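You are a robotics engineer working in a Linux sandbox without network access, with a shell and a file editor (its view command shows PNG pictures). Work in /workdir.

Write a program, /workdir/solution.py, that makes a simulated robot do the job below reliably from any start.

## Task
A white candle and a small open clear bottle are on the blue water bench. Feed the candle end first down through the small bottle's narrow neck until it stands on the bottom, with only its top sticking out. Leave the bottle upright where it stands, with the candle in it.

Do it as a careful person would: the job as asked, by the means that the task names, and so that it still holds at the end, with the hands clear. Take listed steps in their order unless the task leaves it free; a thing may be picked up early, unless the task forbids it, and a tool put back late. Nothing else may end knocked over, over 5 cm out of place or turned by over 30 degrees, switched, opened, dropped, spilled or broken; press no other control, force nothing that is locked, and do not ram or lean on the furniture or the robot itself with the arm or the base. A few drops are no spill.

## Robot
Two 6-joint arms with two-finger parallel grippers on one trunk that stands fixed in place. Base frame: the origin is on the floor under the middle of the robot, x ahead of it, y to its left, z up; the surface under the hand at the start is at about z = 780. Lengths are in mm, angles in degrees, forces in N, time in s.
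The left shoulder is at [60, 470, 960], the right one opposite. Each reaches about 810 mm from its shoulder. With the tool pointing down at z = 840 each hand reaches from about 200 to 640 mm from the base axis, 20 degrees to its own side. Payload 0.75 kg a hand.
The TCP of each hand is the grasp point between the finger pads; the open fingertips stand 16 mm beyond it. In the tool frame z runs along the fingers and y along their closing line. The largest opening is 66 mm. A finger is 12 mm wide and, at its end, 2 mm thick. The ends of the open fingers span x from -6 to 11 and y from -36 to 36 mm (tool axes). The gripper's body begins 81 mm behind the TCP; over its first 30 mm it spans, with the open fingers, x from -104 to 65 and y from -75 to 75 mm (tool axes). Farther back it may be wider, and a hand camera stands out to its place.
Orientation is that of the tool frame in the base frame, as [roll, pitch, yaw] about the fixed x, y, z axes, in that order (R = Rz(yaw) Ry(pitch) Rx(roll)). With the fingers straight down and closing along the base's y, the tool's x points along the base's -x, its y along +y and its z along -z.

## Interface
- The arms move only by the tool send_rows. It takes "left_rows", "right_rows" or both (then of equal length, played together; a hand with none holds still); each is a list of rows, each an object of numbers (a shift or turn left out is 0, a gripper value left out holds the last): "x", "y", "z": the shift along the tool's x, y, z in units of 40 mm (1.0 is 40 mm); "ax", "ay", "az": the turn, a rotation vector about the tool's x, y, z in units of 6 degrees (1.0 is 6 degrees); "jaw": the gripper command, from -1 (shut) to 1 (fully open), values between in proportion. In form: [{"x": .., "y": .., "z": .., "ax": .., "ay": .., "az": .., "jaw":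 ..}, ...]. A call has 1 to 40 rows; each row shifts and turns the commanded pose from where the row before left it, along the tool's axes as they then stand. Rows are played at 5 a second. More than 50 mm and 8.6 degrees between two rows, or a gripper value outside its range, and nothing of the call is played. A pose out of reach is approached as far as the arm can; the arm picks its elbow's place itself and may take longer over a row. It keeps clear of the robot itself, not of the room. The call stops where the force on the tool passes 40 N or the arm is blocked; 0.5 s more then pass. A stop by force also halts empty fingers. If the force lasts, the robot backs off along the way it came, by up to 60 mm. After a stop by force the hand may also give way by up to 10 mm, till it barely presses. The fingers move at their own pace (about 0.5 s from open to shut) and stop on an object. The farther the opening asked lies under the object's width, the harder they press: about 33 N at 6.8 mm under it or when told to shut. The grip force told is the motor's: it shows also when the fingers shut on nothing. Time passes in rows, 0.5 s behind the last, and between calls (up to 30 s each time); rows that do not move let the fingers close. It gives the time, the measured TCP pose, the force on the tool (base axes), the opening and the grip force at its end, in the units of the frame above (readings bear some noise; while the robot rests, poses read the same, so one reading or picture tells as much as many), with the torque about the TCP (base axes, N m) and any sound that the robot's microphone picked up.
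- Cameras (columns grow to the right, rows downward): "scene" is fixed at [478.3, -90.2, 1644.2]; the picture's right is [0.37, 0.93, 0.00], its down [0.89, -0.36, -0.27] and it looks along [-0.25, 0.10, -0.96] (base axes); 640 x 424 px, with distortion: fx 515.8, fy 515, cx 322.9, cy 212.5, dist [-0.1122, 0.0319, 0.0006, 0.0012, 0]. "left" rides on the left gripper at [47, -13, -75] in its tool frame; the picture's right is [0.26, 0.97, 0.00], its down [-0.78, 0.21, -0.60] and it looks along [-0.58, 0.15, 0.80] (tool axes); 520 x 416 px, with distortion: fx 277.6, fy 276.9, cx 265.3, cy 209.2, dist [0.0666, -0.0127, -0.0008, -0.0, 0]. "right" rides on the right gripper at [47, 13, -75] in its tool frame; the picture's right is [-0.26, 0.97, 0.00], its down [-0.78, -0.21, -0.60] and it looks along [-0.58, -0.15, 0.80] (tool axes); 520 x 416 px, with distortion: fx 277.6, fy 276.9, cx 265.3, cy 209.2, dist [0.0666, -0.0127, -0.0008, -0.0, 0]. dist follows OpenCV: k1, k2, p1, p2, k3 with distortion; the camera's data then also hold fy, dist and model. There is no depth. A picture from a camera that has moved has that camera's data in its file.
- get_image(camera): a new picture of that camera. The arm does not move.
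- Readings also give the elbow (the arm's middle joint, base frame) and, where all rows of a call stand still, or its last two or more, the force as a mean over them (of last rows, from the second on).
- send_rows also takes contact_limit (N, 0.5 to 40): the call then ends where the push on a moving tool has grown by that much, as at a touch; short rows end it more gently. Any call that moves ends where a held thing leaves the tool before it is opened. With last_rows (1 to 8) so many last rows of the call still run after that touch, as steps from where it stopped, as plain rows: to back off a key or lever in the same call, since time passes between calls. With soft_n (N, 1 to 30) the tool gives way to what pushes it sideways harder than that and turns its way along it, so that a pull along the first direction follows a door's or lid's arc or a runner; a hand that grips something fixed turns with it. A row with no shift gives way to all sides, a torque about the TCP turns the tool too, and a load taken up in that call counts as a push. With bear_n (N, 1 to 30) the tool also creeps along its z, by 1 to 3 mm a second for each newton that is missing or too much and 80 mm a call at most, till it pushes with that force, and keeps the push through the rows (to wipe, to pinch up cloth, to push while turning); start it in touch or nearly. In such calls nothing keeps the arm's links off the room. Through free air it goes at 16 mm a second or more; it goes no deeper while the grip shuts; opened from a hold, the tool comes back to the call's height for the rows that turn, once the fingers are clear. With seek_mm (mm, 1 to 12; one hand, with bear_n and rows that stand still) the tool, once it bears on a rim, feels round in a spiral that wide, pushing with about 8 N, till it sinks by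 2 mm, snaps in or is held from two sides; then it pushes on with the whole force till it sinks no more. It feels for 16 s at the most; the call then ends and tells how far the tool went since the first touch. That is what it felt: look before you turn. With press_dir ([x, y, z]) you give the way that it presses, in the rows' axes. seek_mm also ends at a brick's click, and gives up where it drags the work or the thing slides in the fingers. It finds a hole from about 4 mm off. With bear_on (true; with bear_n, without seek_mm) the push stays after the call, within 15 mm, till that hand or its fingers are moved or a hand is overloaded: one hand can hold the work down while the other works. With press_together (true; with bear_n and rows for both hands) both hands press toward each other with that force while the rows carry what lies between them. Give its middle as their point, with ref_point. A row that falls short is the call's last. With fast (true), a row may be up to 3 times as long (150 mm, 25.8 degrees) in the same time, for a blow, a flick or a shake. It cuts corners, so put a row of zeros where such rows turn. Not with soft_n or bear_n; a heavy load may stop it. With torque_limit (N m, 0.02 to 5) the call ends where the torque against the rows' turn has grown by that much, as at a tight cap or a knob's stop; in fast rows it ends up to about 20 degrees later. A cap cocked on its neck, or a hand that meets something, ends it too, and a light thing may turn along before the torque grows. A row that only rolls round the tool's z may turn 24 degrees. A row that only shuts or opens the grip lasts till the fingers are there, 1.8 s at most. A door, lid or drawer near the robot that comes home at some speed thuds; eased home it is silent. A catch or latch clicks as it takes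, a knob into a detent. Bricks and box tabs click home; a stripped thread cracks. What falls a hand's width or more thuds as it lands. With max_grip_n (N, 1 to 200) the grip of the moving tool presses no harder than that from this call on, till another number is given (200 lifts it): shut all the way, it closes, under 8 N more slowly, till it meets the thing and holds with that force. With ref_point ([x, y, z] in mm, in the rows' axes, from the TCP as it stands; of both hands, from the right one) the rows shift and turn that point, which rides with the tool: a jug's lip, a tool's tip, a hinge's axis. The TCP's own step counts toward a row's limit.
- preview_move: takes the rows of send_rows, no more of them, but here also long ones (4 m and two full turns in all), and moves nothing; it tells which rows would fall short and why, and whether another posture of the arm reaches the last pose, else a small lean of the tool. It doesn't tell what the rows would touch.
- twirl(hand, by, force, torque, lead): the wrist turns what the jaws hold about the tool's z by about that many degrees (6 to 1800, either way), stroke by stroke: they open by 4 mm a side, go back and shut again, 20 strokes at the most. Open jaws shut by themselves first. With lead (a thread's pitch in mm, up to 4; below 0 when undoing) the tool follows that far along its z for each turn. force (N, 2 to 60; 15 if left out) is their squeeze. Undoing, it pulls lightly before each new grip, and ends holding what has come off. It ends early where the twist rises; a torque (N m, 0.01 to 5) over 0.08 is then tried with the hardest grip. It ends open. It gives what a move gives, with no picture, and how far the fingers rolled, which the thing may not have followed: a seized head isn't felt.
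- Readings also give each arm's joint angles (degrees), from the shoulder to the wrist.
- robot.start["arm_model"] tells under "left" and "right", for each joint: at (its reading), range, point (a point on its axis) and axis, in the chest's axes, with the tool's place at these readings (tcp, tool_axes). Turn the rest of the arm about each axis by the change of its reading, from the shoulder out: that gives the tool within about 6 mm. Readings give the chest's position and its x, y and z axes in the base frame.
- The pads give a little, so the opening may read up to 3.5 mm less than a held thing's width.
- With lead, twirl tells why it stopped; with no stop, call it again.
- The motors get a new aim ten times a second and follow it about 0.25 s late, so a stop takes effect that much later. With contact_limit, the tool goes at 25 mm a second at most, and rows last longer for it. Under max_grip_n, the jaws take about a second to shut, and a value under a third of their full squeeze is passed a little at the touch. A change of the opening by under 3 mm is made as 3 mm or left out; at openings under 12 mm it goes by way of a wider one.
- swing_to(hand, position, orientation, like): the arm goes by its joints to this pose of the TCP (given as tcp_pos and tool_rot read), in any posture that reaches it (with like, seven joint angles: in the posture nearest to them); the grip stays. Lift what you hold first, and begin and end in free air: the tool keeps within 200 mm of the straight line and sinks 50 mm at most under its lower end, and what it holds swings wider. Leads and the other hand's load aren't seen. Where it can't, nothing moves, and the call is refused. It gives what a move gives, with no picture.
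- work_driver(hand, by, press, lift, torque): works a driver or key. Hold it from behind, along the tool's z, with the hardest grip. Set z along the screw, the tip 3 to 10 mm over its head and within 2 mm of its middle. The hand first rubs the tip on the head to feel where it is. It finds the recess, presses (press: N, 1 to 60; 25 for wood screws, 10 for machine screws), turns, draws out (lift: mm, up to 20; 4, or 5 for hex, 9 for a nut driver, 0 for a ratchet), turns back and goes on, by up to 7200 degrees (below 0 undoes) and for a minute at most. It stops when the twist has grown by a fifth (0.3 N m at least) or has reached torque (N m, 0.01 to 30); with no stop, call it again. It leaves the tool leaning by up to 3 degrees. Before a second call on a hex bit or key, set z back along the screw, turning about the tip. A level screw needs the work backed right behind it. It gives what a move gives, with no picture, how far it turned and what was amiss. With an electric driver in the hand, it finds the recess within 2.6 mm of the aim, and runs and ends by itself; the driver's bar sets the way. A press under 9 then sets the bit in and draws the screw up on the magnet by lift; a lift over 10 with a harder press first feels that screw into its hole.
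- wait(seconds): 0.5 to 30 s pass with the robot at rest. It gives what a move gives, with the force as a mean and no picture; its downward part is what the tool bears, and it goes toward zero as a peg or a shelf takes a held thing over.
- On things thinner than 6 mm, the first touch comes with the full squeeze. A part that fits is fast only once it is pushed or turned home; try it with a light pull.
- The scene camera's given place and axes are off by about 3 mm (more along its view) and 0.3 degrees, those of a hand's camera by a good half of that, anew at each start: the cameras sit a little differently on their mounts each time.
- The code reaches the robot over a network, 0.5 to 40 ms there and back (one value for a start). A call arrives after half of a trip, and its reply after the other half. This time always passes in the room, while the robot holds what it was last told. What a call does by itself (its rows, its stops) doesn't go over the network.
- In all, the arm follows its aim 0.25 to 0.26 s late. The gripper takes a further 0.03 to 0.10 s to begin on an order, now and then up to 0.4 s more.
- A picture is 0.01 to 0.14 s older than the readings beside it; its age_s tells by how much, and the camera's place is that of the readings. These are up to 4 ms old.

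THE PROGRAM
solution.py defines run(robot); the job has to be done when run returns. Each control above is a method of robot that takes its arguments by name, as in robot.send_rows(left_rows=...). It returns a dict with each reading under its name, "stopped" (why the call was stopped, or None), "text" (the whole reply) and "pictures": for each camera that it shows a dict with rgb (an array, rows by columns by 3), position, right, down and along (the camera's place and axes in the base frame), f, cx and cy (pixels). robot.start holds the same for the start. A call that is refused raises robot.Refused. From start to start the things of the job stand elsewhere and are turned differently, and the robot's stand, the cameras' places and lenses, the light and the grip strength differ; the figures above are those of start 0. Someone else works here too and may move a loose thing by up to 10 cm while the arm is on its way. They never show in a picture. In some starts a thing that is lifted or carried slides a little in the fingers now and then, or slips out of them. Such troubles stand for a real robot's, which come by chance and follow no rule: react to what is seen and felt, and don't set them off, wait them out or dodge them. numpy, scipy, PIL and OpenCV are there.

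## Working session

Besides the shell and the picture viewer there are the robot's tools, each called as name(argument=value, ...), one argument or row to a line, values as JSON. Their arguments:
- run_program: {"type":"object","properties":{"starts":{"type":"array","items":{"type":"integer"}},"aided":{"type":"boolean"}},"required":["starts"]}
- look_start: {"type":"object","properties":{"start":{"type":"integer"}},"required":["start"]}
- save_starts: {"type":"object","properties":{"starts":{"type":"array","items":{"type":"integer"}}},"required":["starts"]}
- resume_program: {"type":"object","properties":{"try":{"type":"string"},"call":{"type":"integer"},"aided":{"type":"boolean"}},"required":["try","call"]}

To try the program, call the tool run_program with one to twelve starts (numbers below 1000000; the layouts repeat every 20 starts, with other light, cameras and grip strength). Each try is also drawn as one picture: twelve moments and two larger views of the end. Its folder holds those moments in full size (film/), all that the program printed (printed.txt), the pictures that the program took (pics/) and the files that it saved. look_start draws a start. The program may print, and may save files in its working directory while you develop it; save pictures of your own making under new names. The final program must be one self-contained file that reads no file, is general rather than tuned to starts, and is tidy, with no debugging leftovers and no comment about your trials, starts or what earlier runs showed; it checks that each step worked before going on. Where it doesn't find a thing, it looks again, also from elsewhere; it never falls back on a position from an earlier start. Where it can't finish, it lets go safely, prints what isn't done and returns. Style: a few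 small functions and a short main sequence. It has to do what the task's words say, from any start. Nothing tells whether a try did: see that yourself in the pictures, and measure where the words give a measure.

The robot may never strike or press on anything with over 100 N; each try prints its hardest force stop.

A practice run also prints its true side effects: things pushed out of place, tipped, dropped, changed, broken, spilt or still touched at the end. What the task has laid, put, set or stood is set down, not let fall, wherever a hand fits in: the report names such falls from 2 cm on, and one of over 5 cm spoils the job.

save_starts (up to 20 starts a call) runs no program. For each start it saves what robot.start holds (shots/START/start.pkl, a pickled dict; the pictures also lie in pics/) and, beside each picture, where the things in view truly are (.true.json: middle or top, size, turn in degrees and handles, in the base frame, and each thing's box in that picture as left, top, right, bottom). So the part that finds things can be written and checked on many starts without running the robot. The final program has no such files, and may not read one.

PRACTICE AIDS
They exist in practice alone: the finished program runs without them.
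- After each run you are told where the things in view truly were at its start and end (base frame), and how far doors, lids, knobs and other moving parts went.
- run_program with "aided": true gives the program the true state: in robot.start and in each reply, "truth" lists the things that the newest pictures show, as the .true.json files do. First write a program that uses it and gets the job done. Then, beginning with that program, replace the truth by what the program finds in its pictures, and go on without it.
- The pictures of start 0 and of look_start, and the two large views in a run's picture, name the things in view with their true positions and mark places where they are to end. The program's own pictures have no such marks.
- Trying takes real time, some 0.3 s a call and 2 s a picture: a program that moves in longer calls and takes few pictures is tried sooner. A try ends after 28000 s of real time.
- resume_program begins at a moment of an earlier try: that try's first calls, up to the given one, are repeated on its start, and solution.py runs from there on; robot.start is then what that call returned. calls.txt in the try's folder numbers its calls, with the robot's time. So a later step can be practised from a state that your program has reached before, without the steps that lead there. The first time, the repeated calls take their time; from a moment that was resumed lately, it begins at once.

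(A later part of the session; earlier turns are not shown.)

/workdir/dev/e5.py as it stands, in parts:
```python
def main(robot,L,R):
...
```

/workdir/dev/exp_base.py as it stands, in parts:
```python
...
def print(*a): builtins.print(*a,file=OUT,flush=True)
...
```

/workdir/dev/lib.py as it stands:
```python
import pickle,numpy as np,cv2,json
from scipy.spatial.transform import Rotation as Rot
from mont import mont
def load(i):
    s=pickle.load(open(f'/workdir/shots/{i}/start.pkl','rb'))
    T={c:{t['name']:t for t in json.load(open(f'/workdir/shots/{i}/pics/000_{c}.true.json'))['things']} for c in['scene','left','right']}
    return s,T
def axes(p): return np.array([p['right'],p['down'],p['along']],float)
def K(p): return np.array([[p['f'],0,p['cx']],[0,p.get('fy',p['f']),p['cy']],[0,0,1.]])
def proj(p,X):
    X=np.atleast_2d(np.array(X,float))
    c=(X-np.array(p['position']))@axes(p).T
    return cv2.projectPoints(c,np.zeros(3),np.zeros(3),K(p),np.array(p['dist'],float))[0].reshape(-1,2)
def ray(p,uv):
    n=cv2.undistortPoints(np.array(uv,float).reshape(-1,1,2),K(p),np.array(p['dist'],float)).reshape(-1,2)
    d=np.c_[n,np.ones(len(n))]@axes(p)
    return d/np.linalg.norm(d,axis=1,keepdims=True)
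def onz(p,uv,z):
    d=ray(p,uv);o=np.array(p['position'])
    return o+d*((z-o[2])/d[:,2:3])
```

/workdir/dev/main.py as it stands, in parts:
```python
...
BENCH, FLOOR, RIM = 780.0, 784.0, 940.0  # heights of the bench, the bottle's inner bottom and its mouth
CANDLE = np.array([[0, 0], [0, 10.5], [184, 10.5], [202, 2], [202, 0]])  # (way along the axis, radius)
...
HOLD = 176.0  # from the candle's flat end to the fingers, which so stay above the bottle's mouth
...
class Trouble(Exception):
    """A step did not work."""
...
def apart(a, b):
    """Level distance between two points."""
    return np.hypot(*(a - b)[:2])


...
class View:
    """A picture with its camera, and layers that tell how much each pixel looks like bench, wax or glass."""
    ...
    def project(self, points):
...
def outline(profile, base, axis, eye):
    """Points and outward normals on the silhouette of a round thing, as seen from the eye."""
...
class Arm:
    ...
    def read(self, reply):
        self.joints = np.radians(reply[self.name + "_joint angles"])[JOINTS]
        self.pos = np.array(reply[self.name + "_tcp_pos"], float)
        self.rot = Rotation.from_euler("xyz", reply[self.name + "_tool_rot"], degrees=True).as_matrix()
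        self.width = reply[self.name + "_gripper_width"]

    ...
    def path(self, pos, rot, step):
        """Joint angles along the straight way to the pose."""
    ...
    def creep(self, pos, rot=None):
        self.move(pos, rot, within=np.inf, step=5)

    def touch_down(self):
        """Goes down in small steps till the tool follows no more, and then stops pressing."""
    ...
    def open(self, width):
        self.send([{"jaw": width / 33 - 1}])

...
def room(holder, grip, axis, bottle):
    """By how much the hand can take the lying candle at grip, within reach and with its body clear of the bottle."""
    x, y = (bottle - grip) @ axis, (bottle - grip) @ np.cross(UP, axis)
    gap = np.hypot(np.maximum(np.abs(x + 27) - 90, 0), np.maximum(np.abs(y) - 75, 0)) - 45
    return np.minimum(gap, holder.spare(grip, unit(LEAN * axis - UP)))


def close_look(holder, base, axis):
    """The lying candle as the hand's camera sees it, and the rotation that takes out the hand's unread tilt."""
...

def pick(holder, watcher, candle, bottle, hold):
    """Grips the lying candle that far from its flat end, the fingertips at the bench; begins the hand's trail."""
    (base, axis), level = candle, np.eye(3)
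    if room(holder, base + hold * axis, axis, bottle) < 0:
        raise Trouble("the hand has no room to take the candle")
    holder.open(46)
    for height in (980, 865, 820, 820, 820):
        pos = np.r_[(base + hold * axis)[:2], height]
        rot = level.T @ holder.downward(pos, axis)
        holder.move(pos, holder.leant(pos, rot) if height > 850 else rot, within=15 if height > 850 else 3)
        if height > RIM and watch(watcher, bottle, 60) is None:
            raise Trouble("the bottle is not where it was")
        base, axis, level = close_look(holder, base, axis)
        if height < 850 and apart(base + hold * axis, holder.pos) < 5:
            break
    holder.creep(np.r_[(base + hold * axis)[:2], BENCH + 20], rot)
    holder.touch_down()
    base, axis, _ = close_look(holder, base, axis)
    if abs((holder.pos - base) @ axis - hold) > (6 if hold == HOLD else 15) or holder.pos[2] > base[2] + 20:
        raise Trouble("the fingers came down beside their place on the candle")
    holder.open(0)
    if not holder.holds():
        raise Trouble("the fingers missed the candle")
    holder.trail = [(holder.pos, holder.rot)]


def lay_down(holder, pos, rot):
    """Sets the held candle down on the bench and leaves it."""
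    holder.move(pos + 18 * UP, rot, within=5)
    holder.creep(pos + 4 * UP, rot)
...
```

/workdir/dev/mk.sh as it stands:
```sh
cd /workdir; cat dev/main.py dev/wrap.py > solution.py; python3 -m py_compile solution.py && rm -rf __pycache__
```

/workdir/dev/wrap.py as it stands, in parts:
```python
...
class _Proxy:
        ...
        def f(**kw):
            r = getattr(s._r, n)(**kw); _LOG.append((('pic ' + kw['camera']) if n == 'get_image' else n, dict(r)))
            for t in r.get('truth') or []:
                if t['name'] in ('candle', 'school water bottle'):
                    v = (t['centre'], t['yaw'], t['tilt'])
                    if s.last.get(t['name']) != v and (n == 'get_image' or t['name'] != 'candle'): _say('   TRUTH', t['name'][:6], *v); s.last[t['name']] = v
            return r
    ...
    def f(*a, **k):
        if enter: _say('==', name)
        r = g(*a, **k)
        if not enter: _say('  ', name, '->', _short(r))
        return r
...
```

```bash
cd /workdir && cat > dev/a22.py <<'E'
import glob,re,pickle,numpy as np,sys
rows=[]
for d in sorted(glob.glob('runs/0*_start*')):
    n=int(d.split('/')[1][:3])
    if n<11: continue
    try: T=open(d+'/out.txt').read().splitlines(); L=pickle.load(open(d+'/log.pkl','rb'))
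    except Exception: continue
    looks=[]
    for l in T+['0 == end']:
        if '==' in l:
            if len(looks)>=4:
                i,b=looks[-1]
                p=L[i][1].get('left_tcp_pos') or L[i-1][1]['left_tcp_pos']
                rows.append((d,i,p[2],looks[-3][1][2],looks[-2][1][2],b[2],np.hypot(*(b-looks[-2][1])[:2])))
            looks=[]
        m=re.match(r'(\d+)\s+close_look -> \(\[([^\]]+)\]',l)
        if m: looks.append((int(m[1]),np.array(m[2].split(),float)))
A=np.array([r[2:] for r in rows])
for k,name in ((1,'865'),(2,'820'),(3,'last')):
    x=A[:,0]-A[:,k]; print(name,len(x),np.percentile(x,[0,5,25,50,75,95,100]).round(1))
for r in rows:
    if abs(r[5]-r[4])>4 or r[2]-r[5]>17: print(r)
E
python3 dev/a22.py
```

```text
865 149 [ 6.9  8.3  9.9 11.  13.3 15.8 25.7]
820 149 [ 7.5  8.6 10.7 11.7 13.6 16.8 25.3]
last 149 [ 6.8  7.6 10.6 12.7 14.9 20.7 31. ]
('runs/011_start18', 16, 804.3, np.float64(786.9), np.float64(786.2), np.float64(786.2), np.float64(2.45153013442623))
('runs/012_start6', 17, 796.9, np.float64(785.9), np.float64(786.1), np.float64(777.6), np.float64(4.104875150354755))
('runs/013_start6', 36, 796.9, np.float64(786.5), np.float64(787.0), np.float64(777.2), np.float64(7.915806970865326))
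('runs/013_start6', 76, 796.7, np.float64(787.3), np.float64(787.5), np.float64(776.7), np.float64(11.820744477400746))
('runs/013_start6', 161, 796.9, np.float64(785.9), np.float64(786.2), np.float64(776.8), np.float64(11.204017136723763))
('runs/013_start6', 182, 797.0, np.float64(786.7), np.float64(785.4), np.float64(779.7), np.float64(1.208304597359452))
('runs/014_start0', 37, 796.2, np.float64(782.0), np.float64(781.2), np.float64(771.9), np.float64(7.180529228406502))
('runs/014_start0', 58, 805.7, np.float64(780.0), np.float64(780.4), np.float64(780.3), np.float64(0.6082762530298108))
('runs/014_start10', 16, 795.8, np.float64(783.6), np.float64(784.8), np.float64(776.4), np.float64(0.39999999999997726))
('runs/014_start10', 46, 796.0, np.float64(781.7), np.float64(784.6), np.float64(774.2), np.float64(5.235456045083365))
('runs/014_start10', 64, 795.6, np.float64(782.3), np.float64(778.2), np.float64(772.8), np.float64(1.7029386365926635))
('runs/014_start14', 19, 794.4, np.float64(783.5), np.float64(784.4), np.float64(771.4), np.float64(3.4176014981270244))
('runs/014_start14', 47, 794.4, np.float64(780.1), np.float64(779.7), np.float64(763.4), np.float64(1.3892443989449792))
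('runs/014_start2', 42, 796.7, np.float64(779.3), np.float64(778.8), np.float64(779.0), np.float64(0.6403124237432885))
('runs/015_start10', 17, 795.5, np.float64(783.1), np.float64(784.5), np.float64(776.3), np.float64(0.9848857801796065))
('runs/018_start0', 129, 796.1, np.float64(782.0), np.float64(782.3), np.float64(775.0), np.float64(4.34165866921846))
('runs/018_start0', 172, 795.9, np.float64(779.8), np.float64(779.2), np.float64(778.0), np.float64(0.9055385138137215))
('runs/018_start0', 250, 795.6, np.float64(779.8), np.float64(779.8), np.float64(778.3), np.float64(1.3038404810405733))
('runs/019_start0', 32, 795.5, np.float64(779.8), np.float64(778.7), np.float64(777.1), np.float64(1.0816653826392142))
('runs/019_start10', 37, 795.4, np.float64(781.3), np.float64(781.6), np.float64(775.6), np.float64(0.7071067811865476))
('runs/021_start1012', 17, 795.2, np.float64(782.6), np.float64(781.9), np.float64(773.0), np.float64(2.8071337695236505))
```

View /workdir/runs/021_start1012/pics/020_left.png

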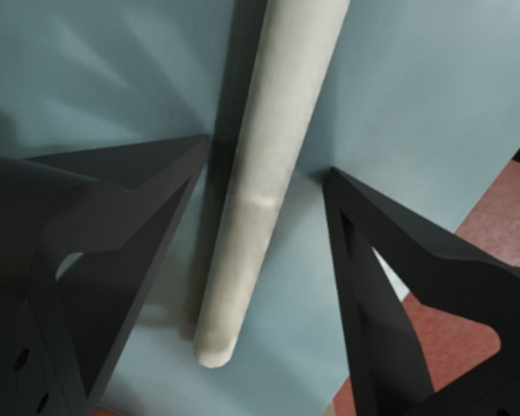

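```bash
cd /workdir && cat dev/show.py; cat > dev/a23.py <<'E'
import sys,pickle,numpy as np,cv2
sys.path.insert(0,'dev'); from main import *
cases=[('021_start1012',17),('012_start6',17),('014_start14',47),('014_start10',46),('013_start6',76),('014_start0',37)]
ims=[]
for d,i in cases:
    L=pickle.load(open(f'runs/{d}/log.pkl','rb')); F=[f for f in pickle.load(open(f'runs/{d}/fits.pkl','rb')) if f[0]==i][0]
    pic=L[i][1]['pictures']['left']; v=View(pic,3.)
    base,axis,m=F[3]; print(d,i,base.round(1),axis.round(3),m,F[2][1].round(1))
    p,n=outline(CANDLE,base,axis,v.eye); px=v.project(p)
    a=np.ascontiguousarray(pic['rgb'][...,::-1]); b=cv2.cvtColor(np.uint8(v.layers['wax']*255),cv2.COLOR_GRAY2BGR)
    for q in px:
        for im in (a,b): cv2.circle(im,tuple(np.int32(q.round())),1,(0,0,255),-1)
    ims.append(np.vstack([a[:,130:400],b[:,130:400]]))
cv2.imwrite('dev/v.png',np.hstack(ims))
E
python3 dev/a23.py
```

```text
import sys
from lib import *
def pics(run,sel,cols=3,out='dev/v.png',scale=1):
    L=pickle.load(open(f'/workdir/runs/{run}/log.pkl','rb'));ims=[]
    for i,(t,r) in enumerate(L):
        for c,p in (r.get('pictures') or {}).items():
            if sel(i,t,c):
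                im=np.zeros((424,640 if c=='scene' else 520,3),np.uint8);a=np.array(p['rgb'])[:,:,::-1];im[:a.shape[0],:a.shape[1]]=a
                im=cv2.resize(im,(520,424)) if c=='scene' else im
                cv2.putText(im,f'{i} {t}',(5,20),0,.6,(0,255,255),2);ims.append(cv2.resize(im,None,fx=scale,fy=scale,interpolation=cv2.INTER_AREA))
    cv2.imwrite(out,mont(ims,cols))
if __name__=='__main__':
    pics(sys.argv[1],eval('lambda i,t,c:'+sys.argv[2]),int(sys.argv[3]) if len(sys.argv)>3 else 3,sys.argv[4] if len(sys.argv)>4 else 'dev/v.png',float(sys.argv[5]) if len(sys.argv)>5 else 1)
021_start1012 17 [370.8 178.5 786.1] [-0.037 -0.991 -0.126] 0.7572815533980582 [370.9 173.7 781.9]
012_start6 17 [372.5 231.4 785.2] [-0.044 -0.996 -0.073] 0.7142857142857143 [372.6 226.1 786.1]
014_start14 47 [364.7 189.2 795.7] [ 0.308 -0.934 -0.183] 0.7692307692307693 [364.3 187.3 779.7]
014_start10 46 [384.  141.4 787.1] [ 0.299 -0.947 -0.119] 0.7238095238095238 [387.1 135.  784.6]
013_start6 76 [371.2 236.4 782.9] [-0.081 -0.995 -0.054] 0.6759259259259259 [371.8 223.7 787.5]
014_start0 37 [472.4 125.4 772.9] [-0.023 -1.    -0.015] 0.7142857142857143 [474.  118.1 781.2]
```

View /workdir/dev/v.png

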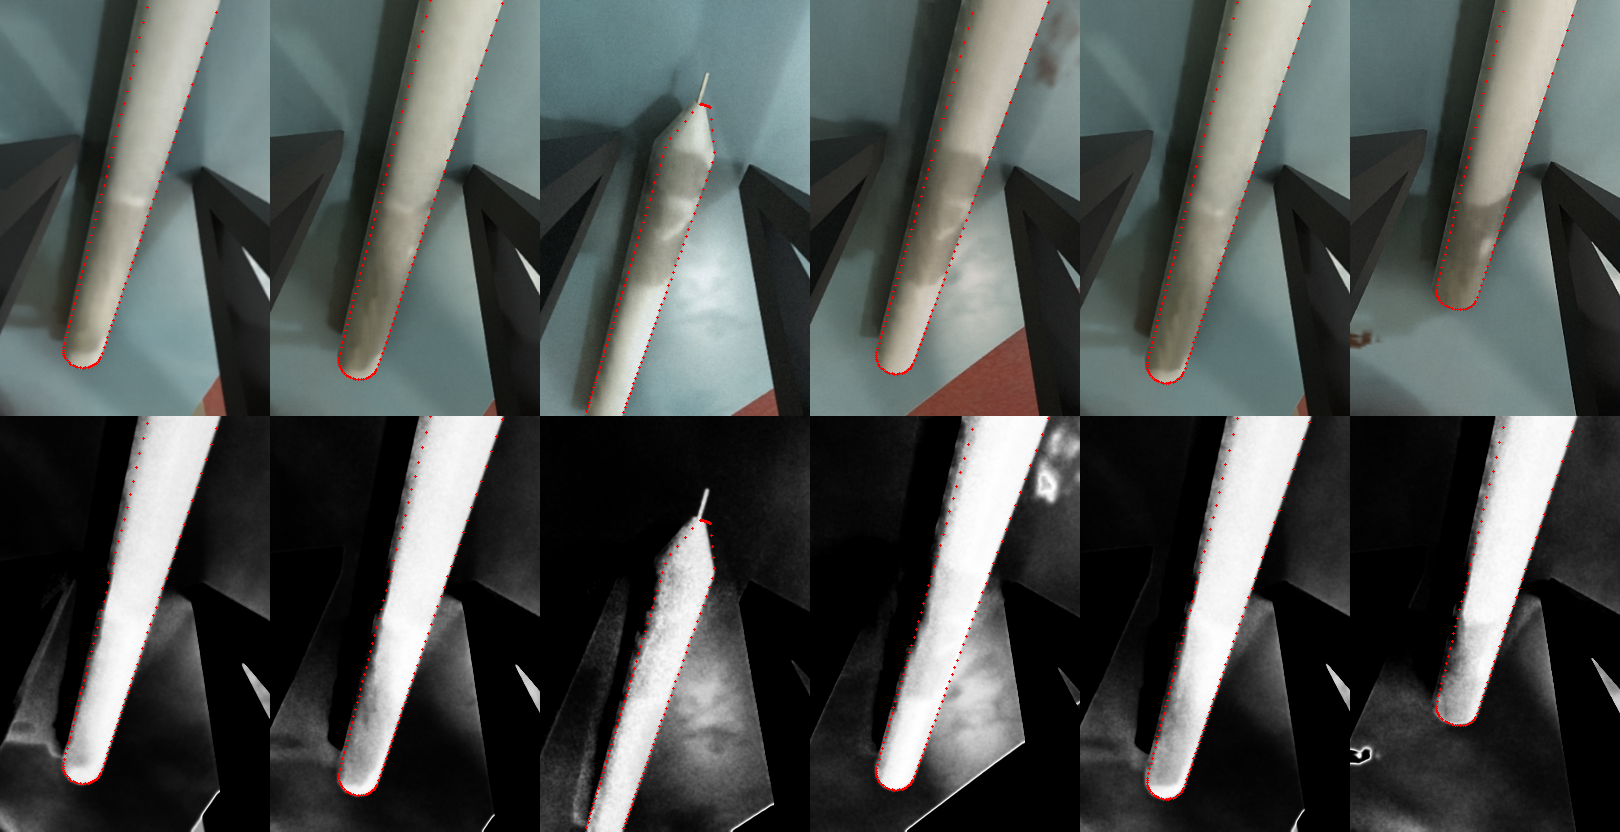

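```bash
cd /workdir && python3 - <<'E'
p='dev/main.py'; s=open(p).read()
def rep(a,b):
    global s
    assert s.count(a)==1,a
    s=s.replace(a,b)
rep('''def pick(holder, watcher, candle, bottle, hold):
    """Grips the lying candle that far from its flat end, the fingertips at the bench; begins the hand's trail."""
    (base, axis), level = candle, np.eye(3)
    if room(holder, base + hold * axis, axis, bottle) < 0:
        raise Trouble("the hand has no room to take the candle")
    holder.open(46)
''','''def approach(holder, watcher, candle, bottle, hold):
    """Brings the open fingers close over their place on the candle, look by look; gives the candle as last seen."""
    (base, axis), level = candle, np.eye(3)
    if room(holder, base + hold * axis, axis, bottle) < 0:
        raise Trouble("the hand has no room to take the candle")
    holder.open(46)
''')
rep('''            break
    holder.creep(np.r_[(base + hold * axis)[:2], BENCH + 20], rot)
    holder.touch_down()
    base, axis, _ = close_look(holder, base, axis)
    if abs((holder.pos - base) @ axis - hold) > (6 if hold == HOLD else 15) or holder.pos[2] > base[2] + 20:
        raise Trouble("the fingers came down beside their place on the candle")
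''','''            break
    holder.creep(np.r_[(base + hold * axis)[:2], BENCH + 20], rot)
    return base, axis


def pick(holder, watcher, candle, bottle, hold):
    """Grips the lying candle that far from its flat end, the fingertips at the bench; begins the hand's trail."""
    base, axis = approach(holder, watcher, candle, bottle, hold)
    holder.touch_down()
    if abs((holder.pos - base) @ axis - hold) > 6 or holder.pos[2] > base[2] + 21:
        raise Trouble("the fingers came down beside their place on the candle")
    if apart(close_look(holder, base, axis)[0], base) > 15:
        raise Trouble("the candle has moved")
''')
rep('''"""Brings the open fingers close over their place on the candle, look by look; gives the candle as last seen."""''',
    '''"""Brings the open fingers down round their place on the candle, look by look; gives the candle as last seen."""''')
open(p,'w').write(s)
E
awk 'length>120{print FILENAME": "FNR}' dev/main.py; sh dev/mk.sh; grep -n "def approach" -A36 dev/main.py
```

```text
415:def approach(holder, watcher, candle, bottle, hold):
416-    """Brings the open fingers down round their place on the candle, look by look; gives the candle as last seen."""
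417-    (base, axis), level = candle, np.eye(3)
418-    if room(holder, base + hold * axis, axis, bottle) < 0:
419-        raise Trouble("the hand has no room to take the candle")
420-    holder.open(46)
421-    for height in (980, 865, 820, 820, 820):
422-        pos = np.r_[(base + hold * axis)[:2], height]
423-        rot = level.T @ holder.downward(pos, axis)
424-        holder.move(pos, holder.leant(pos, rot) if height > 850 else rot, within=15 if height > 850 else 3)
425-        if height > RIM and watch(watcher, bottle, 60) is None:
426-            raise Trouble("the bottle is not where it was")
427-        base, axis, level = close_look(holder, base, axis)
428-        if height < 850 and apart(base + hold * axis, holder.pos) < 5:
429-            break
430-    holder.creep(np.r_[(base + hold * axis)[:2], BENCH + 20], rot)
431-    return base, axis
432-
433-
434-def pick(holder, watcher, candle, bottle, hold):
435-    """Grips the lying candle that far from its flat end, the fingertips at the bench; begins the hand's trail."""
436-    base, axis = approach(holder, watcher, candle, bottle, hold)
437-    holder.touch_down()
438-    if abs((holder.pos - base) @ axis - hold) > 6 or holder.pos[2] > base[2] + 21:
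439-        raise Trouble("the fingers came down beside their place on the candle")
440-    if apart(close_look(holder, base, axis)[0], base) > 15:
441-        raise Trouble("the candle has moved")
442-    holder.open(0)
443-    if not holder.holds():
444-        raise Trouble("the fingers missed the candle")
445-    holder.trail = [(holder.pos, holder.rot)]
446-
447-
448-def lay_down(holder, pos, rot):
449-    """Sets the held candle down on the bench and leaves it."""
450-    holder.move(pos + 18 * UP, rot, within=5)
451-    holder.creep(pos + 4 * UP, rot)
```

run_program(
  starts=[2001,2002,2003,2005,2006,2008,2009,2011,2013,2017,2012,2020],
  aided=false,
)

```text
start 2001: the program ran to its end; ended at 83 s after 59 calls; force stops 0; side effects: none; picture: runs/022_start2001/film.png
truly, at the start (base frame, mm): candle middle [420.0, 120.0, 789.0], turned 0.0 degrees; school bottle top [399.0, -67.0, 784.0], turned -41.0 degrees; school water bottle middle [399.0, -67.0, 860.0], turned -41.0 degrees; bottle cap middle [400.0, -220.0, 788.0], turned -90.0 degrees; urn tap lever middle [535.0, -290.0, 953.0], turned to 0.0 degrees (shut 0.0, open 60.0); catch basin middle [520.0, 370.0, 815.0], turned 134.0 degrees; urn heat dial middle [582.0, -230.0, 831.0], turned to 180.0 degrees (shut 180.0, open 0.0)
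truly, at the end (base frame, mm): candle middle [401.0, -67.0, 884.0], turned 1.0 degrees; urn tap lever middle [535.0, -290.0, 953.0], turned to 0.0 degrees (shut 0.0, open 60.0); bottle cap middle [400.0, -220.0, 788.0], turned -90.0 degrees; catch basin middle [520.0, 370.0, 815.0], turned 134.0 degrees; school water bottle middle [399.0, -67.0, 860.0], turned -41.0 degrees; blue drinking cup middle [421.0, 570.0, 833.0], turned -12.0 degrees; urn heat dial middle [582.0, -230.0, 831.0], turned to 180.0 degrees (shut 180.0, open 0.0)
truly, parts that move: urn tap lever turns from 0 (shut) to 60 (open) degrees: 0 at the start, 0 to 0 on the way, 0 at the end; urn heat dial turns from 180 (shut) to 0 (open) degrees: 180 at the start, 180 to 180 on the way, 180 at the end; hand-wash bucket tap turns from 0 (shut) to 90 (open) degrees: 0 at the start, 0 to 0 on the way, 0 at the end
The candle stands in the bottle.

start 2002: the program ran to its end; ended at 88 s after 63 calls; force stops 0; side effects: none; picture: runs/022_start2002/film.png
truly, at the start (base frame, mm): candle middle [370.0, 120.0, 789.0], turned 0.0 degrees; school bottle top [370.0, -103.0, 784.0], turned 92.0 degrees; urn tap lever middle [485.0, -290.0, 953.0], turned to 0.0 degrees (shut 0.0, open 60.0); school water bottle middle [370.0, -103.0, 860.0], turned 92.0 degrees; bottle cap middle [350.0, -220.0, 788.0], turned -90.0 degrees; urn heat dial middle [532.0, -230.0, 831.0], turned to 180.0 degrees (shut 180.0, open 0.0); hand-wash bucket tap middle [545.0, 370.0, 1009.0], turned to 0.0 degrees (shut 0.0, open 90.0); urn middle [615.0, -290.0, 975.0], turned -90.0 degrees; urn lid middle [641.0, -290.0, 1187.0], turned -90.0 degrees; catch basin middle [470.0, 370.0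, 815.0], turned 134.0 degrees; bottled water with its pump middle [657.0, 40.0, 960.0], turned -90.0 degrees; bottle pump middle [690.0, 40.0, 1178.0], slid to -0.0 (shut 0.0, open 26.0); hand-wash bucket middle [677.0, 370.0, 1080.0], turned -90.0 degrees
truly, at the end (base frame, mm): candle middle [374.0, -100.0, 884.0], turned 14.0 degrees; school bottle top [370.0, -103.0, 784.0], turned 92.0 degrees; urn tap lever middle [485.0, -290.0, 953.0], turned to 0.0 degrees (shut 0.0, open 60.0); hand-wash bucket tap middle [545.0, 370.0, 1009.0], turned to 0.0 degrees (shut 0.0, open 90.0); bottle cap middle [350.0, -220.0, 788.0], turned -90.0 degrees; school water bottle middle [370.0, -103.0, 860.0], turned 92.0 degrees; catch basin middle [470.0, 370.0, 815.0], turned 134.0 degrees; blue drinking cup middle [371.0, 570.0, 833.0], turned -12.0 degrees; urn heat dial middle [532.0, -230.0, 831.0], turned to 180.0 degrees (shut 180.0, open 0.0); urn lid middle [641.0, -290.0, 1187.0], turned -90.0 degrees; urn middle [615.0, -290.0, 975.0], turned -90.0 degrees; hand-wash bucket middle [677.0, 370.0, 1080.0], turned -90.0 degrees
truly, parts that move: urn tap lever turns from 0 (shut) to 60 (open) degrees: 0 at the start, 0 to 0 on the way, 0 at the end; urn heat dial turns from 180 (shut) to 0 (open) degrees: 180 at the start, 180 to 180 on the way, 180 at the end; hand-wash bucket tap turns from 0 (shut) to 90 (open) degrees: 0 at the start, 0 to 0 on the way, 0 at the end; bottle pump slides from 0 (shut) to 26 (open) mm: -0 at the start, -0 to -0 on the way, -0 at the end
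The candle stands in the bottle.

start 2003: the program ran to its end; ended at 88 s after 60 calls; force stops 0; side effects: none; picture: runs/022_start2003/film.png
truly, at the start (base frame, mm): candle middle [420.0, 120.0, 789.0], turned 0.0 degrees; school bottle top [402.0, -97.0, 784.0], turned -100.0 degrees; school water bottle middle [402.0, -97.0, 860.0], turned -100.0 degrees; bottle cap middle [400.0, -220.0, 788.0], turned -90.0 degrees; urn heat dial middle [582.0, -230.0, 831.0], turned to 180.0 degrees (shut 180.0, open 0.0); hand-wash bucket tap middle [595.0, 370.0, 1009.0], turned to 0.0 degrees (shut 0.0, open 90.0); catch basin middle [520.0, 370.0, 815.0], turned 134.0 degrees; bottled water with its pump middle [707.0, 40.0, 960.0], turned -90.0 degrees; urn middle [665.0, -290.0, 975.0], turned -90.0 degrees
truly, at the end (base frame, mm): candle middle [402.0, -99.0, 884.0], turned 7.0 degrees; school bottle top [402.0, -97.0, 784.0], turned -100.0 degrees; urn tap lever middle [535.0, -290.0, 953.0], turned to 0.0 degrees (shut 0.0, open 60.0); bottle cap middle [400.0, -220.0, 788.0], turned -90.0 degrees; hand-wash bucket tap middle [595.0, 370.0, 1009.0], turned to 0.0 degrees (shut 0.0, open 90.0); school water bottle middle [402.0, -97.0, 860.0], turned -100.0 degrees; catch basin middle [520.0, 370.0, 815.0], turned 134.0 degrees; blue drinking cup middle [421.0, 570.0, 833.0], turned -12.0 degrees; urn heat dial middle [582.0, -230.0, 831.0], turned to 180.0 degrees (shut 180.0, open 0.0)
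truly, parts that move: urn heat dial turns from 180 (shut) to 0 (open) degrees: 180 at the start, 180 to 180 on the way, 180 at the end; hand-wash bucket tap turns from 0 (shut) to 90 (open) degrees: 0 at the start, 0 to 0 on the way, 0 at the end; urn tap lever turns from 0 (shut) to 60 (open) degrees: 0 at the start, 0 to 0 on the way, 0 at the end; water treatment plunger slides from 0 (shut) to 16 (open) mm: -0 at the start, -0 to -0 on the way, -0 at the end
The candle stands in the bottle.

start 2005: the program ran to its end; ended at 95 s after 67 calls; force stops 0; side effects: none; picture: runs/022_start2005/film.png
truly, at the start (base frame, mm): candle middle [320.0, 70.0, 789.0], turned 0.0 degrees; urn tap lever middle [435.0, -340.0, 953.0], turned to 0.0 degrees (shut 0.0, open 60.0); school water bottle middle [337.0, -138.0, 860.0], turned -63.0 degrees; urn heat dial middle [482.0, -280.0, 831.0], turned to 180.0 degrees (shut 180.0, open 0.0); bottle cap middle [300.0, -270.0, 788.0], turned -90.0 degrees; hand-wash bucket tap middle [495.0, 320.0, 1009.0], turned to 0.0 degrees (shut 0.0, open 90.0); catch basin middle [420.0, 320.0, 815.0], turned 134.0 degrees; urn middle [565.0, -340.0, 975.0], turned -90.0 degrees; bottled water with its pump middle [607.0, -10.0, 960.0], turned -90.0 degrees; hand-wash bucket middle [627.0, 320.0, 1080.0], turned -90.0 degrees; bucket riser middle [650.0, 320.0, 870.0], turned -90.0 degrees
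truly, at the end (base frame, mm): candle middle [338.0, -137.0, 884.0], turned 7.0 degrees; school bottle top [337.0, -138.0, 784.0], turned -63.0 degrees; urn tap lever middle [435.0, -340.0, 953.0], turned to 0.0 degrees (shut 0.0, open 60.0); hand-wash bucket tap middle [495.0, 320.0, 1009.0], turned to 0.0 degrees (shut 0.0, open 90.0); bottle cap middle [300.0, -270.0, 788.0], turned -90.0 degrees; school water bottle middle [337.0, -138.0, 860.0], turned -63.0 degrees; catch basin middle [420.0, 320.0, 815.0], turned 134.0 degrees; blue drinking cup middle [321.0, 520.0, 833.0], turned -12.0 degrees; urn heat dial middle [482.0, -280.0, 831.0], turned to 180.0 degrees (shut 180.0, open 0.0); hand-wash bucket middle [627.0, 320.0, 1080.0], turned -90.0 degrees; urn middle [565.0, -340.0, 975.0], turned -90.0 degrees; bucket riser middle [650.0, 320.0, 870.0], turned -90.0 degrees
truly, parts that move: urn tap lever turns from 0 (shut) to 60 (open) degrees: 0 at the start, 0 to 0 on the way, 0 at the end; urn heat dial turns from 180 (shut) to 0 (open) degrees: 180 at the start, 180 to 180 on the way, 180 at the end; hand-wash bucket tap turns from 0 (shut) to 90 (open) degrees: 0 at the start, 0 to 0 on the way, 0 at the end
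The candle stands in the bottle.

start 2006: the program ran to its end; ended at 92 s after 66 calls; force stops 0; side effects: none; picture: runs/022_start2006/film.png
truly, at the start (base frame, mm): candle middle [370.0, 120.0, 789.0], turned 0.0 degrees; school bottle top [383.0, -97.0, 784.0], turned 70.0 degrees; school water bottle middle [383.0, -97.0, 860.0], turned 70.0 degrees; urn tap lever middle [485.0, -290.0, 953.0], turned to 0.0 degrees (shut 0.0, open 60.0); bottle cap middle [350.0, -220.0, 788.0], turned -90.0 degrees; urn heat dial middle [532.0, -230.0, 831.0], turned to 180.0 degrees (shut 180.0, open 0.0); hand-wash bucket tap middle [545.0, 370.0, 1009.0], turned to 0.0 degrees (shut 0.0, open 90.0); urn middle [615.0, -290.0, 975.0], turned -90.0 degrees; catch basin middle [470.0, 370.0, 815.0], turned 134.0 degrees; bottled water with its pump middle [657.0, 40.0, 960.0], turned -90.0 degrees; urn lid middle [641.0, -290.0, 1187.0], turned -90.0 degrees; hand-wash bucket middle [677.0, 370.0, 1080.0], turned -90.0 degrees
truly, at the end (base frame, mm): candle middle [384.0, -95.0, 884.0], turned 7.0 degrees; school bottle top [383.0, -97.0, 784.0], turned 70.0 degrees; urn tap lever middle [485.0, -290.0, 953.0], turned to 0.0 degrees (shut 0.0, open 60.0); hand-wash bucket tap middle [545.0, 370.0, 1009.0], turned to 0.0 degrees (shut 0.0, open 90.0); bottle cap middle [350.0, -220.0, 788.0], turned -90.0 degrees; catch basin middle [470.0, 370.0, 815.0], turned 134.0 degrees; school water bottle middle [383.0, -97.0, 860.0], turned 70.0 degrees; blue drinking cup middle [371.0, 570.0, 833.0], turned -12.0 degrees; urn heat dial middle [532.0, -230.0, 831.0], turned to 180.0 degrees (shut 180.0, open 0.0); urn lid middle [641.0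, -290.0, 1187.0], turned -90.0 degrees; hand-wash bucket middle [677.0, 370.0, 1080.0], turned -90.0 degrees; urn middle [615.0, -290.0, 975.0], turned -90.0 degrees
truly, parts that move: urn tap lever turns from 0 (shut) to 60 (open) degrees: 0 at the start, 0 to 0 on the way, 0 at the end; urn heat dial turns from 180 (shut) to 0 (open) degrees: 180 at the start, 180 to 180 on the way, 180 at the end; hand-wash bucket tap turns from 0 (shut) to 90 (open) degrees: 0 at the start, 0 to 0 on the way, 0 at the end
The candle stands in the bottle.

start 2008: the program ran to its end; ended at 94 s after 68 calls; force stops 0; side effects: none; picture: runs/022_start2008/film.png
truly, at the start (base frame, mm): candle middle [320.0, 120.0, 789.0], turned 0.0 degrees; school bottle top [330.0, -103.0, 784.0], turned 20.0 degrees; school water bottle middle [330.0, -103.0, 860.0], turned 20.0 degrees; urn tap lever middle [435.0, -290.0, 953.0], turned to 0.0 degrees (shut 0.0, open 60.0); bottle cap middle [300.0, -220.0, 788.0], turned -90.0 degrees; urn heat dial middle [482.0, -230.0, 831.0], turned to 180.0 degrees (shut 180.0, open 0.0); catch basin middle [420.0, 370.0, 815.0], turned 134.0 degrees; water treatment plunger middle [628.0, 200.0, 1106.0], slid to -0.0 (shut 0.0, open 16.0); bottled water with its pump middle [607.0, 40.0, 960.0], turned -90.0 degrees; hand-wash bucket middle [627.0, 370.0, 1080.0], turned -90.0 degrees; urn middle [565.0, -290.0, 975.0], turned -90.0 degrees; bucket riser middle [650.0, 370.0, 870.0], turned -90.0 degrees; blue drinking cup middle [321.0, 570.0, 833.0], turned -12.0 degrees
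truly, at the end (base frame, mm): candle middle [332.0, -101.0, 884.0], turned 28.0 degrees; urn tap lever middle [435.0, -290.0, 953.0], turned to 0.0 degrees (shut 0.0, open 60.0); bottle cap middle [300.0, -220.0, 788.0], turned -90.0 degrees; catch basin middle [420.0, 370.0, 815.0], turned 134.0 degrees; school water bottle middle [330.0, -103.0, 860.0], turned 20.0 degrees; urn heat dial middle [482.0, -230.0, 831.0], turned to 180.0 degrees (shut 180.0, open 0.0); blue drinking cup middle [321.0, 570.0, 833.0], turned -12.0 degrees; water treatment plunger middle [628.0, 200.0, 1106.0], slid to -0.0 (shut 0.0, open 16.0); hand-wash bucket middle [627.0, 370.0, 1080.0], turned -90.0 degrees; urn middle [565.0, -290.0, 975.0], turned -90.0 degrees; bucket riser middle [650.0, 370.0, 870.0], turned -90.0 degrees
truly, parts that move: urn tap lever turns from 0 (shut) to 60 (open) degrees: 0 at the start, 0 to 0 on the way, 0 at the end; urn heat dial turns from 180 (shut) to 0 (open) degrees: 180 at the start, 180 to 180 on the way, 180 at the end; water treatment plunger slides from 0 (shut) to 16 (open) mm: -0 at the start, -0 to -0 on the way, -0 at the end; hand-wash bucket tap turns from 0 (shut) to 90 (open) degrees: 0 at the start, 0 to 0 on the way, 0 at the end
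The candle stands in the bottle.

start 2009: the program ran to its end; ended at 118 s after 82 calls; force stops 0; side effects: none; picture: runs/022_start2009/film.png
truly, at the start (base frame, mm): candle middle [370.0, 120.0, 789.0], turned 0.0 degrees; school bottle top [369.0, -93.0, 784.0], turned -132.0 degrees; school water bottle middle [369.0, -93.0, 860.0], turned -132.0 degrees; bottle cap middle [350.0, -220.0, 788.0], turned -90.0 degrees; urn heat dial middle [532.0, -230.0, 831.0], turned to 180.0 degrees (shut 180.0, open 0.0); urn middle [615.0, -290.0, 975.0], turned -90.0 degrees; bottled water with its pump middle [657.0, 40.0, 960.0], turned -90.0 degrees; hand-wash bucket tap middle [545.0, 370.0, 1009.0], turned to 0.0 degrees (shut 0.0, open 90.0); catch basin middle [470.0, 370.0, 815.0], turned 134.0 degrees
truly, at the end (base frame, mm): candle middle [368.0, -92.0, 884.0], turned 98.0 degrees; urn tap lever middle [485.0, -290.0, 953.0], turned to 0.0 degrees (shut 0.0, open 60.0); hand-wash bucket tap middle [545.0, 370.0, 1009.0], turned to 0.0 degrees (shut 0.0, open 90.0); bottle cap middle [350.0, -220.0, 788.0], turned -90.0 degrees; school water bottle middle [369.0, -93.0, 860.0], turned -132.0 degrees; catch basin middle [470.0, 370.0, 815.0], turned 134.0 degrees; blue drinking cup middle [371.0, 570.0, 833.0], turned -12.0 degrees; urn heat dial middle [532.0, -230.0, 831.0], turned to 180.0 degrees (shut 180.0, open 0.0); urn middle [615.0, -290.0, 975.0], turned -90.0 degrees; hand-wash bucket middle [677.0, 370.0, 1080.0], turned -90.0 degrees
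truly, parts that move: urn heat dial turns from 180 (shut) to 0 (open) degrees: 180 at the start, 180 to 180 on the way, 180 at the end; hand-wash bucket tap turns from 0 (shut) to 90 (open) degrees: 0 at the start, 0 to 0 on the way, 0 at the end; urn tap lever turns from 0 (shut) to 60 (open) degrees: 0 at the start, 0 to 0 on the way, 0 at the end
The candle stands in the bottle.

start 2011: the program ran to its end; ended at 189 s after 103 calls; force stops 0; side effects: none; picture: runs/022_start2011/film.png
truly, at the start (base frame, mm): candle middle [370.0, 170.0, 789.0], turned 0.0 degrees; school bottle top [379.0, -47.0, 784.0], turned 95.0 degrees; school water bottle middle [379.0, -47.0, 860.0], turned 95.0 degrees; bottle cap middle [350.0, -170.0, 788.0], turned -90.0 degrees; urn tap lever middle [485.0, -240.0, 953.0], turned to 0.0 degrees (shut 0.0, open 60.0); urn heat dial middle [532.0, -180.0, 831.0], turned to 180.0 degrees (shut 180.0, open 0.0); hand-wash bucket tap middle [545.0, 420.0, 1009.0], turned to 0.0 degrees (shut 0.0, open 90.0); catch basin middle [470.0, 420.0, 815.0], turned 134.0 degrees; urn middle [615.0, -240.0, 975.0], turned -90.0 degrees; bottled water with its pump middle [657.0, 90.0, 960.0], turned -90.0 degrees; bottle pump middle [690.0, 90.0, 1178.0], slid to -0.0 (shut 0.0, open 26.0); hand-wash bucket middle [677.0, 420.0, 1080.0], turned -90.0 degrees; urn lid middle [641.0, -240.0, 1187.0], turned -90.0 degrees; bucket riser middle [700.0, 420.0, 870.0], turned -90.0 degrees; bucket lid middle [700.0, 420.0, 1197.0], turned -93.0 degrees; blue drinking cup middle [371.0, 620.0, 833.0], turned -12.0 degrees
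truly, at the end (base frame, mm): candle middle [370.0, 170.0, 789.0], turned 0.0 degrees; urn tap lever middle [485.0, -240.0, 953.0], turned to 0.0 degrees (shut 0.0, open 60.0); hand-wash bucket tap middle [545.0, 420.0, 1009.0], turned to 0.0 degrees (shut 0.0, open 90.0); bottle cap middle [350.0, -170.0, 788.0], turned -90.0 degrees; catch basin middle [470.0, 420.0, 815.0], turned 134.0 degrees; school water bottle middle [379.0, -47.0, 860.0], turned 95.0 degrees; urn lid middle [641.0, -240.0, 1187.0], turned -90.0 degrees; urn heat dial middle [532.0, -180.0, 831.0], turned to 180.0 degrees (shut 180.0, open 0.0); blue drinking cup middle [371.0, 620.0, 833.0], turned -12.0 degrees; urn middle [615.0, -240.0, 975.0], turned -90.0 degrees; hand-wash bucket middle [677.0, 420.0, 1080.0], turned -90.0 degrees
truly, parts that move: urn tap lever turns from 0 (shut) to 60 (open) degrees: 0 at the start, 0 to 0 on the way, 0 at the end; urn heat dial turns from 180 (shut) to 0 (open) degrees: 180 at the start, 180 to 180 on the way, 180 at the end; hand-wash bucket tap turns from 0 (shut) to 90 (open) degrees: 0 at the start, 0 to 0 on the way, 0 at the end; bottle pump slides from 0 (shut) to 26 (open) mm: -0 at the start, -0 to -0 on the way, -0 at the end
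Not done: the candle is not where it was.

start 2013: the program ran to its end; ended at 85 s after 60 calls; force stops 0; side effects: none; picture: runs/022_start2013/film.png
truly, at the start (base frame, mm): candle middle [370.0, 120.0, 789.0], turned 0.0 degrees; school bottle top [341.0, -105.0, 784.0], turned -122.0 degrees; school water bottle middle [341.0, -105.0, 860.0], turned -122.0 degrees; urn tap lever middle [485.0, -290.0, 953.0], turned to 0.0 degrees (shut 0.0, open 60.0); bottle cap middle [350.0, -220.0, 788.0], turned -90.0 degrees; urn heat dial middle [532.0, -230.0, 831.0], turned to 180.0 degrees (shut 180.0, open 0.0); urn lid middle [641.0, -290.0, 1187.0], turned -90.0 degrees; hand-wash bucket tap middle [545.0, 370.0, 1009.0], turned to 0.0 degrees (shut 0.0, open 90.0); bottled water with its pump middle [657.0, 40.0, 960.0], turned -90.0 degrees; urn middle [615.0, -290.0, 975.0], turned -90.0 degrees; bottle pump middle [690.0, 40.0, 1178.0], slid to -0.0 (shut 0.0, open 26.0); catch basin middle [470.0, 370.0, 815.0], turned 134.0 degrees
truly, at the end (base frame, mm): candle middle [343.0, -107.0, 884.0], turned 5.0 degrees; urn tap lever middle [485.0, -290.0, 953.0], turned to 0.0 degrees (shut 0.0, open 60.0); hand-wash bucket tap middle [545.0, 370.0, 1009.0], turned to 0.0 degrees (shut 0.0, open 90.0); bottle cap middle [350.0, -220.0, 788.0], turned -90.0 degrees; school water bottle middle [341.0, -105.0, 860.0], turned -122.0 degrees; catch basin middle [470.0, 370.0, 815.0], turned 134.0 degrees; blue drinking cup middle [371.0, 570.0, 833.0], turned -12.0 degrees; urn heat dial middle [532.0, -230.0, 831.0], turned to 180.0 degrees (shut 180.0, open 0.0); urn lid middle [641.0, -290.0, 1187.0], turned -90.0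 degrees; urn middle [615.0, -290.0, 975.0], turned -90.0 degrees; hand-wash bucket middle [677.0, 370.0, 1080.0], turned -90.0 degrees
truly, parts that move: urn tap lever turns from 0 (shut) to 60 (open) degrees: 0 at the start, 0 to 0 on the way, 0 at the end; urn heat dial turns from 180 (shut) to 0 (open) degrees: 180 at the start, 180 to 180 on the way, 180 at the end; hand-wash bucket tap turns from 0 (shut) to 90 (open) degrees: 0 at the start, 0 to 0 on the way, 0 at the end; bottle pump slides from 0 (shut) to 26 (open) mm: -0 at the start, -0 to -0 on the way, -0 at the end
The candle stands in the bottle.

start 2017: the program ran to its end; ended at 234 s after 172 calls; force stops 0; side effects: none; picture: runs/022_start2017/film.png
truly, at the start (base frame, mm): candle middle [420.0, 120.0, 789.0], turned 0.0 degrees; school bottle top [433.0, -73.0, 784.0], turned -39.0 degrees; school water bottle middle [433.0, -73.0, 860.0], turned -39.0 degrees; bottle cap middle [400.0, -220.0, 788.0], turned -90.0 degrees; urn tap lever middle [535.0, -290.0, 953.0], turned to 0.0 degrees (shut 0.0, open 60.0); urn heat dial middle [582.0, -230.0, 831.0], turned to 180.0 degrees (shut 180.0, open 0.0); hand-wash bucket tap middle [595.0, 370.0, 1009.0], turned to 0.0 degrees (shut 0.0, open 90.0); catch basin middle [520.0, 370.0, 815.0], turned 134.0 degrees; urn middle [665.0, -290.0, 975.0], turned -90.0 degrees; bottled water with its pump middle [707.0, 40.0, 960.0], turned -90.0 degrees
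truly, at the end (base frame, mm): candle middle [432.0, -72.0, 884.0], turned 106.0 degrees; school bottle top [433.0, -73.0, 784.0], turned -39.0 degrees; urn tap lever middle [535.0, -290.0, 953.0], turned to 0.0 degrees (shut 0.0, open 60.0); bottle cap middle [400.0, -220.0, 788.0], turned -90.0 degrees; hand-wash bucket tap middle [595.0, 370.0, 1009.0], turned to 0.0 degrees (shut 0.0, open 90.0); catch basin middle [520.0, 370.0, 815.0], turned 134.0 degrees; blue drinking cup middle [421.0, 570.0, 833.0], turned -12.0 degrees; school water bottle middle [433.0, -73.0, 860.0], turned -39.0 degrees; urn heat dial middle [582.0, -230.0, 831.0], turned to 180.0 degrees (shut 180.0, open 0.0)
truly, parts that move: urn tap lever turns from 0 (shut) to 60 (open) degrees: 0 at the start, 0 to 0 on the way, 0 at the end; urn heat dial turns from 180 (shut) to 0 (open) degrees: 180 at the start, 180 to 180 on the way, 180 at the end; hand-wash bucket tap turns from 0 (shut) to 90 (open) degrees: 0 at the start, 0 to 0 on the way, 0 at the end
The candle stands in the bottle.

start 2012: the program ran to its end; ended at 108 s after 82 calls; force stops 0; side effects: none; picture: runs/022_start2012/film.png
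truly, at the start (base frame, mm): candle middle [370.0, 70.0, 789.0], turned 0.0 degrees; school bottle top [393.0, -102.0, 784.0], turned -141.0 degrees; urn tap lever middle [485.0, -340.0, 953.0], turned to 0.0 degrees (shut 0.0, open 60.0); school water bottle middle [393.0, -102.0, 860.0], turned -141.0 degrees; bottle cap middle [350.0, -270.0, 788.0], turned -90.0 degrees; urn heat dial middle [532.0, -280.0, 831.0], turned to 180.0 degrees (shut 180.0, open 0.0); hand-wash bucket tap middle [545.0, 320.0, 1009.0], turned to 0.0 degrees (shut 0.0, open 90.0); urn middle [615.0, -340.0, 975.0], turned -90.0 degrees; bottled water with its pump middle [657.0, -10.0, 960.0], turned -90.0 degrees; catch basin middle [470.0, 320.0, 815.0], turned 134.0 degrees
truly, at the end (base frame, mm): candle middle [393.0, -102.0, 884.0], turned 11.0 degrees; urn tap lever middle [485.0, -340.0, 953.0], turned to 0.0 degrees (shut 0.0, open 60.0); hand-wash bucket tap middle [545.0, 320.0, 1009.0], turned to 0.0 degrees (shut 0.0, open 90.0); bottle cap middle [350.0, -270.0, 788.0], turned -90.0 degrees; blue drinking cup middle [371.0, 520.0, 833.0], turned -12.0 degrees; catch basin middle [470.0, 320.0, 815.0], turned 134.0 degrees; school water bottle middle [393.0, -102.0, 860.0], turned -141.0 degrees; urn heat dial middle [532.0, -280.0, 831.0], turned to 180.0 degrees (shut 180.0, open 0.0); urn middle [615.0, -340.0, 975.0], turned -90.0 degrees; hand-wash bucket middle [677.0, 320.0, 1080.0], turned -90.0 degrees
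truly, parts that move: urn tap lever turns from 0 (shut) to 60 (open) degrees: 0 at the start, 0 to 0 on the way, 0 at the end; urn heat dial turns from 180 (shut) to 0 (open) degrees: 180 at the start, 180 to 180 on the way, 180 at the end; hand-wash bucket tap turns from 0 (shut) to 90 (open) degrees: 0 at the start, 0 to 0 on the way, 0 at the end
The candle stands in the bottle.

start 2020: the program ran to its end; ended at 92 s after 65 calls; force stops 0; side effects: none; picture: runs/022_start2020/film.png
truly, at the start (base frame, mm): candle middle [420.0, 70.0, 789.0], turned 0.0 degrees; school bottle top [391.0, -156.0, 784.0], turned 115.0 degrees; school water bottle middle [391.0, -156.0, 860.0], turned 115.0 degrees; urn tap lever middle [535.0, -340.0, 953.0], turned to 0.0 degrees (shut 0.0, open 60.0); bottle cap middle [400.0, -270.0, 788.0], turned -90.0 degrees; urn heat dial middle [582.0, -280.0, 831.0], turned to 180.0 degrees (shut 180.0, open 0.0); hand-wash bucket tap middle [595.0, 320.0, 1009.0], turned to 0.0 degrees (shut 0.0, open 90.0); urn middle [665.0, -340.0, 975.0], turned -90.0 degrees; catch basin middle [520.0, 320.0, 815.0], turned 134.0 degrees; bottled water with its pump middle [707.0, -10.0, 960.0], turned -90.0 degrees
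truly, at the end (base frame, mm): candle middle [396.0, -159.0, 884.0], turned 5.0 degrees; school bottle top [391.0, -156.0, 784.0], turned 115.0 degrees; urn tap lever middle [535.0, -340.0, 953.0], turned to 0.0 degrees (shut 0.0, open 60.0); school water bottle middle [391.0, -156.0, 860.0], turned 115.0 degrees; bottle cap middle [400.0, -270.0, 788.0], turned -90.0 degrees; blue drinking cup middle [421.0, 520.0, 833.0], turned -12.0 degrees; catch basin middle [520.0, 320.0, 815.0], turned 134.0 degrees; urn heat dial middle [582.0, -280.0, 831.0], turned to 180.0 degrees (shut 180.0, open 0.0)
truly, parts that move: urn tap lever turns from 0 (shut) to 60 (open) degrees: 0 at the start, 0 to 0 on the way, 0 at the end; urn heat dial turns from 180 (shut) to 0 (open) degrees: 180 at the start, 180 to 180 on the way, 180 at the end; hand-wash bucket tap turns from 0 (shut) to 90 (open) degrees: 0 at the start, 0 to 0 on the way, 0 at the end
The candle stands in the bottle.
```

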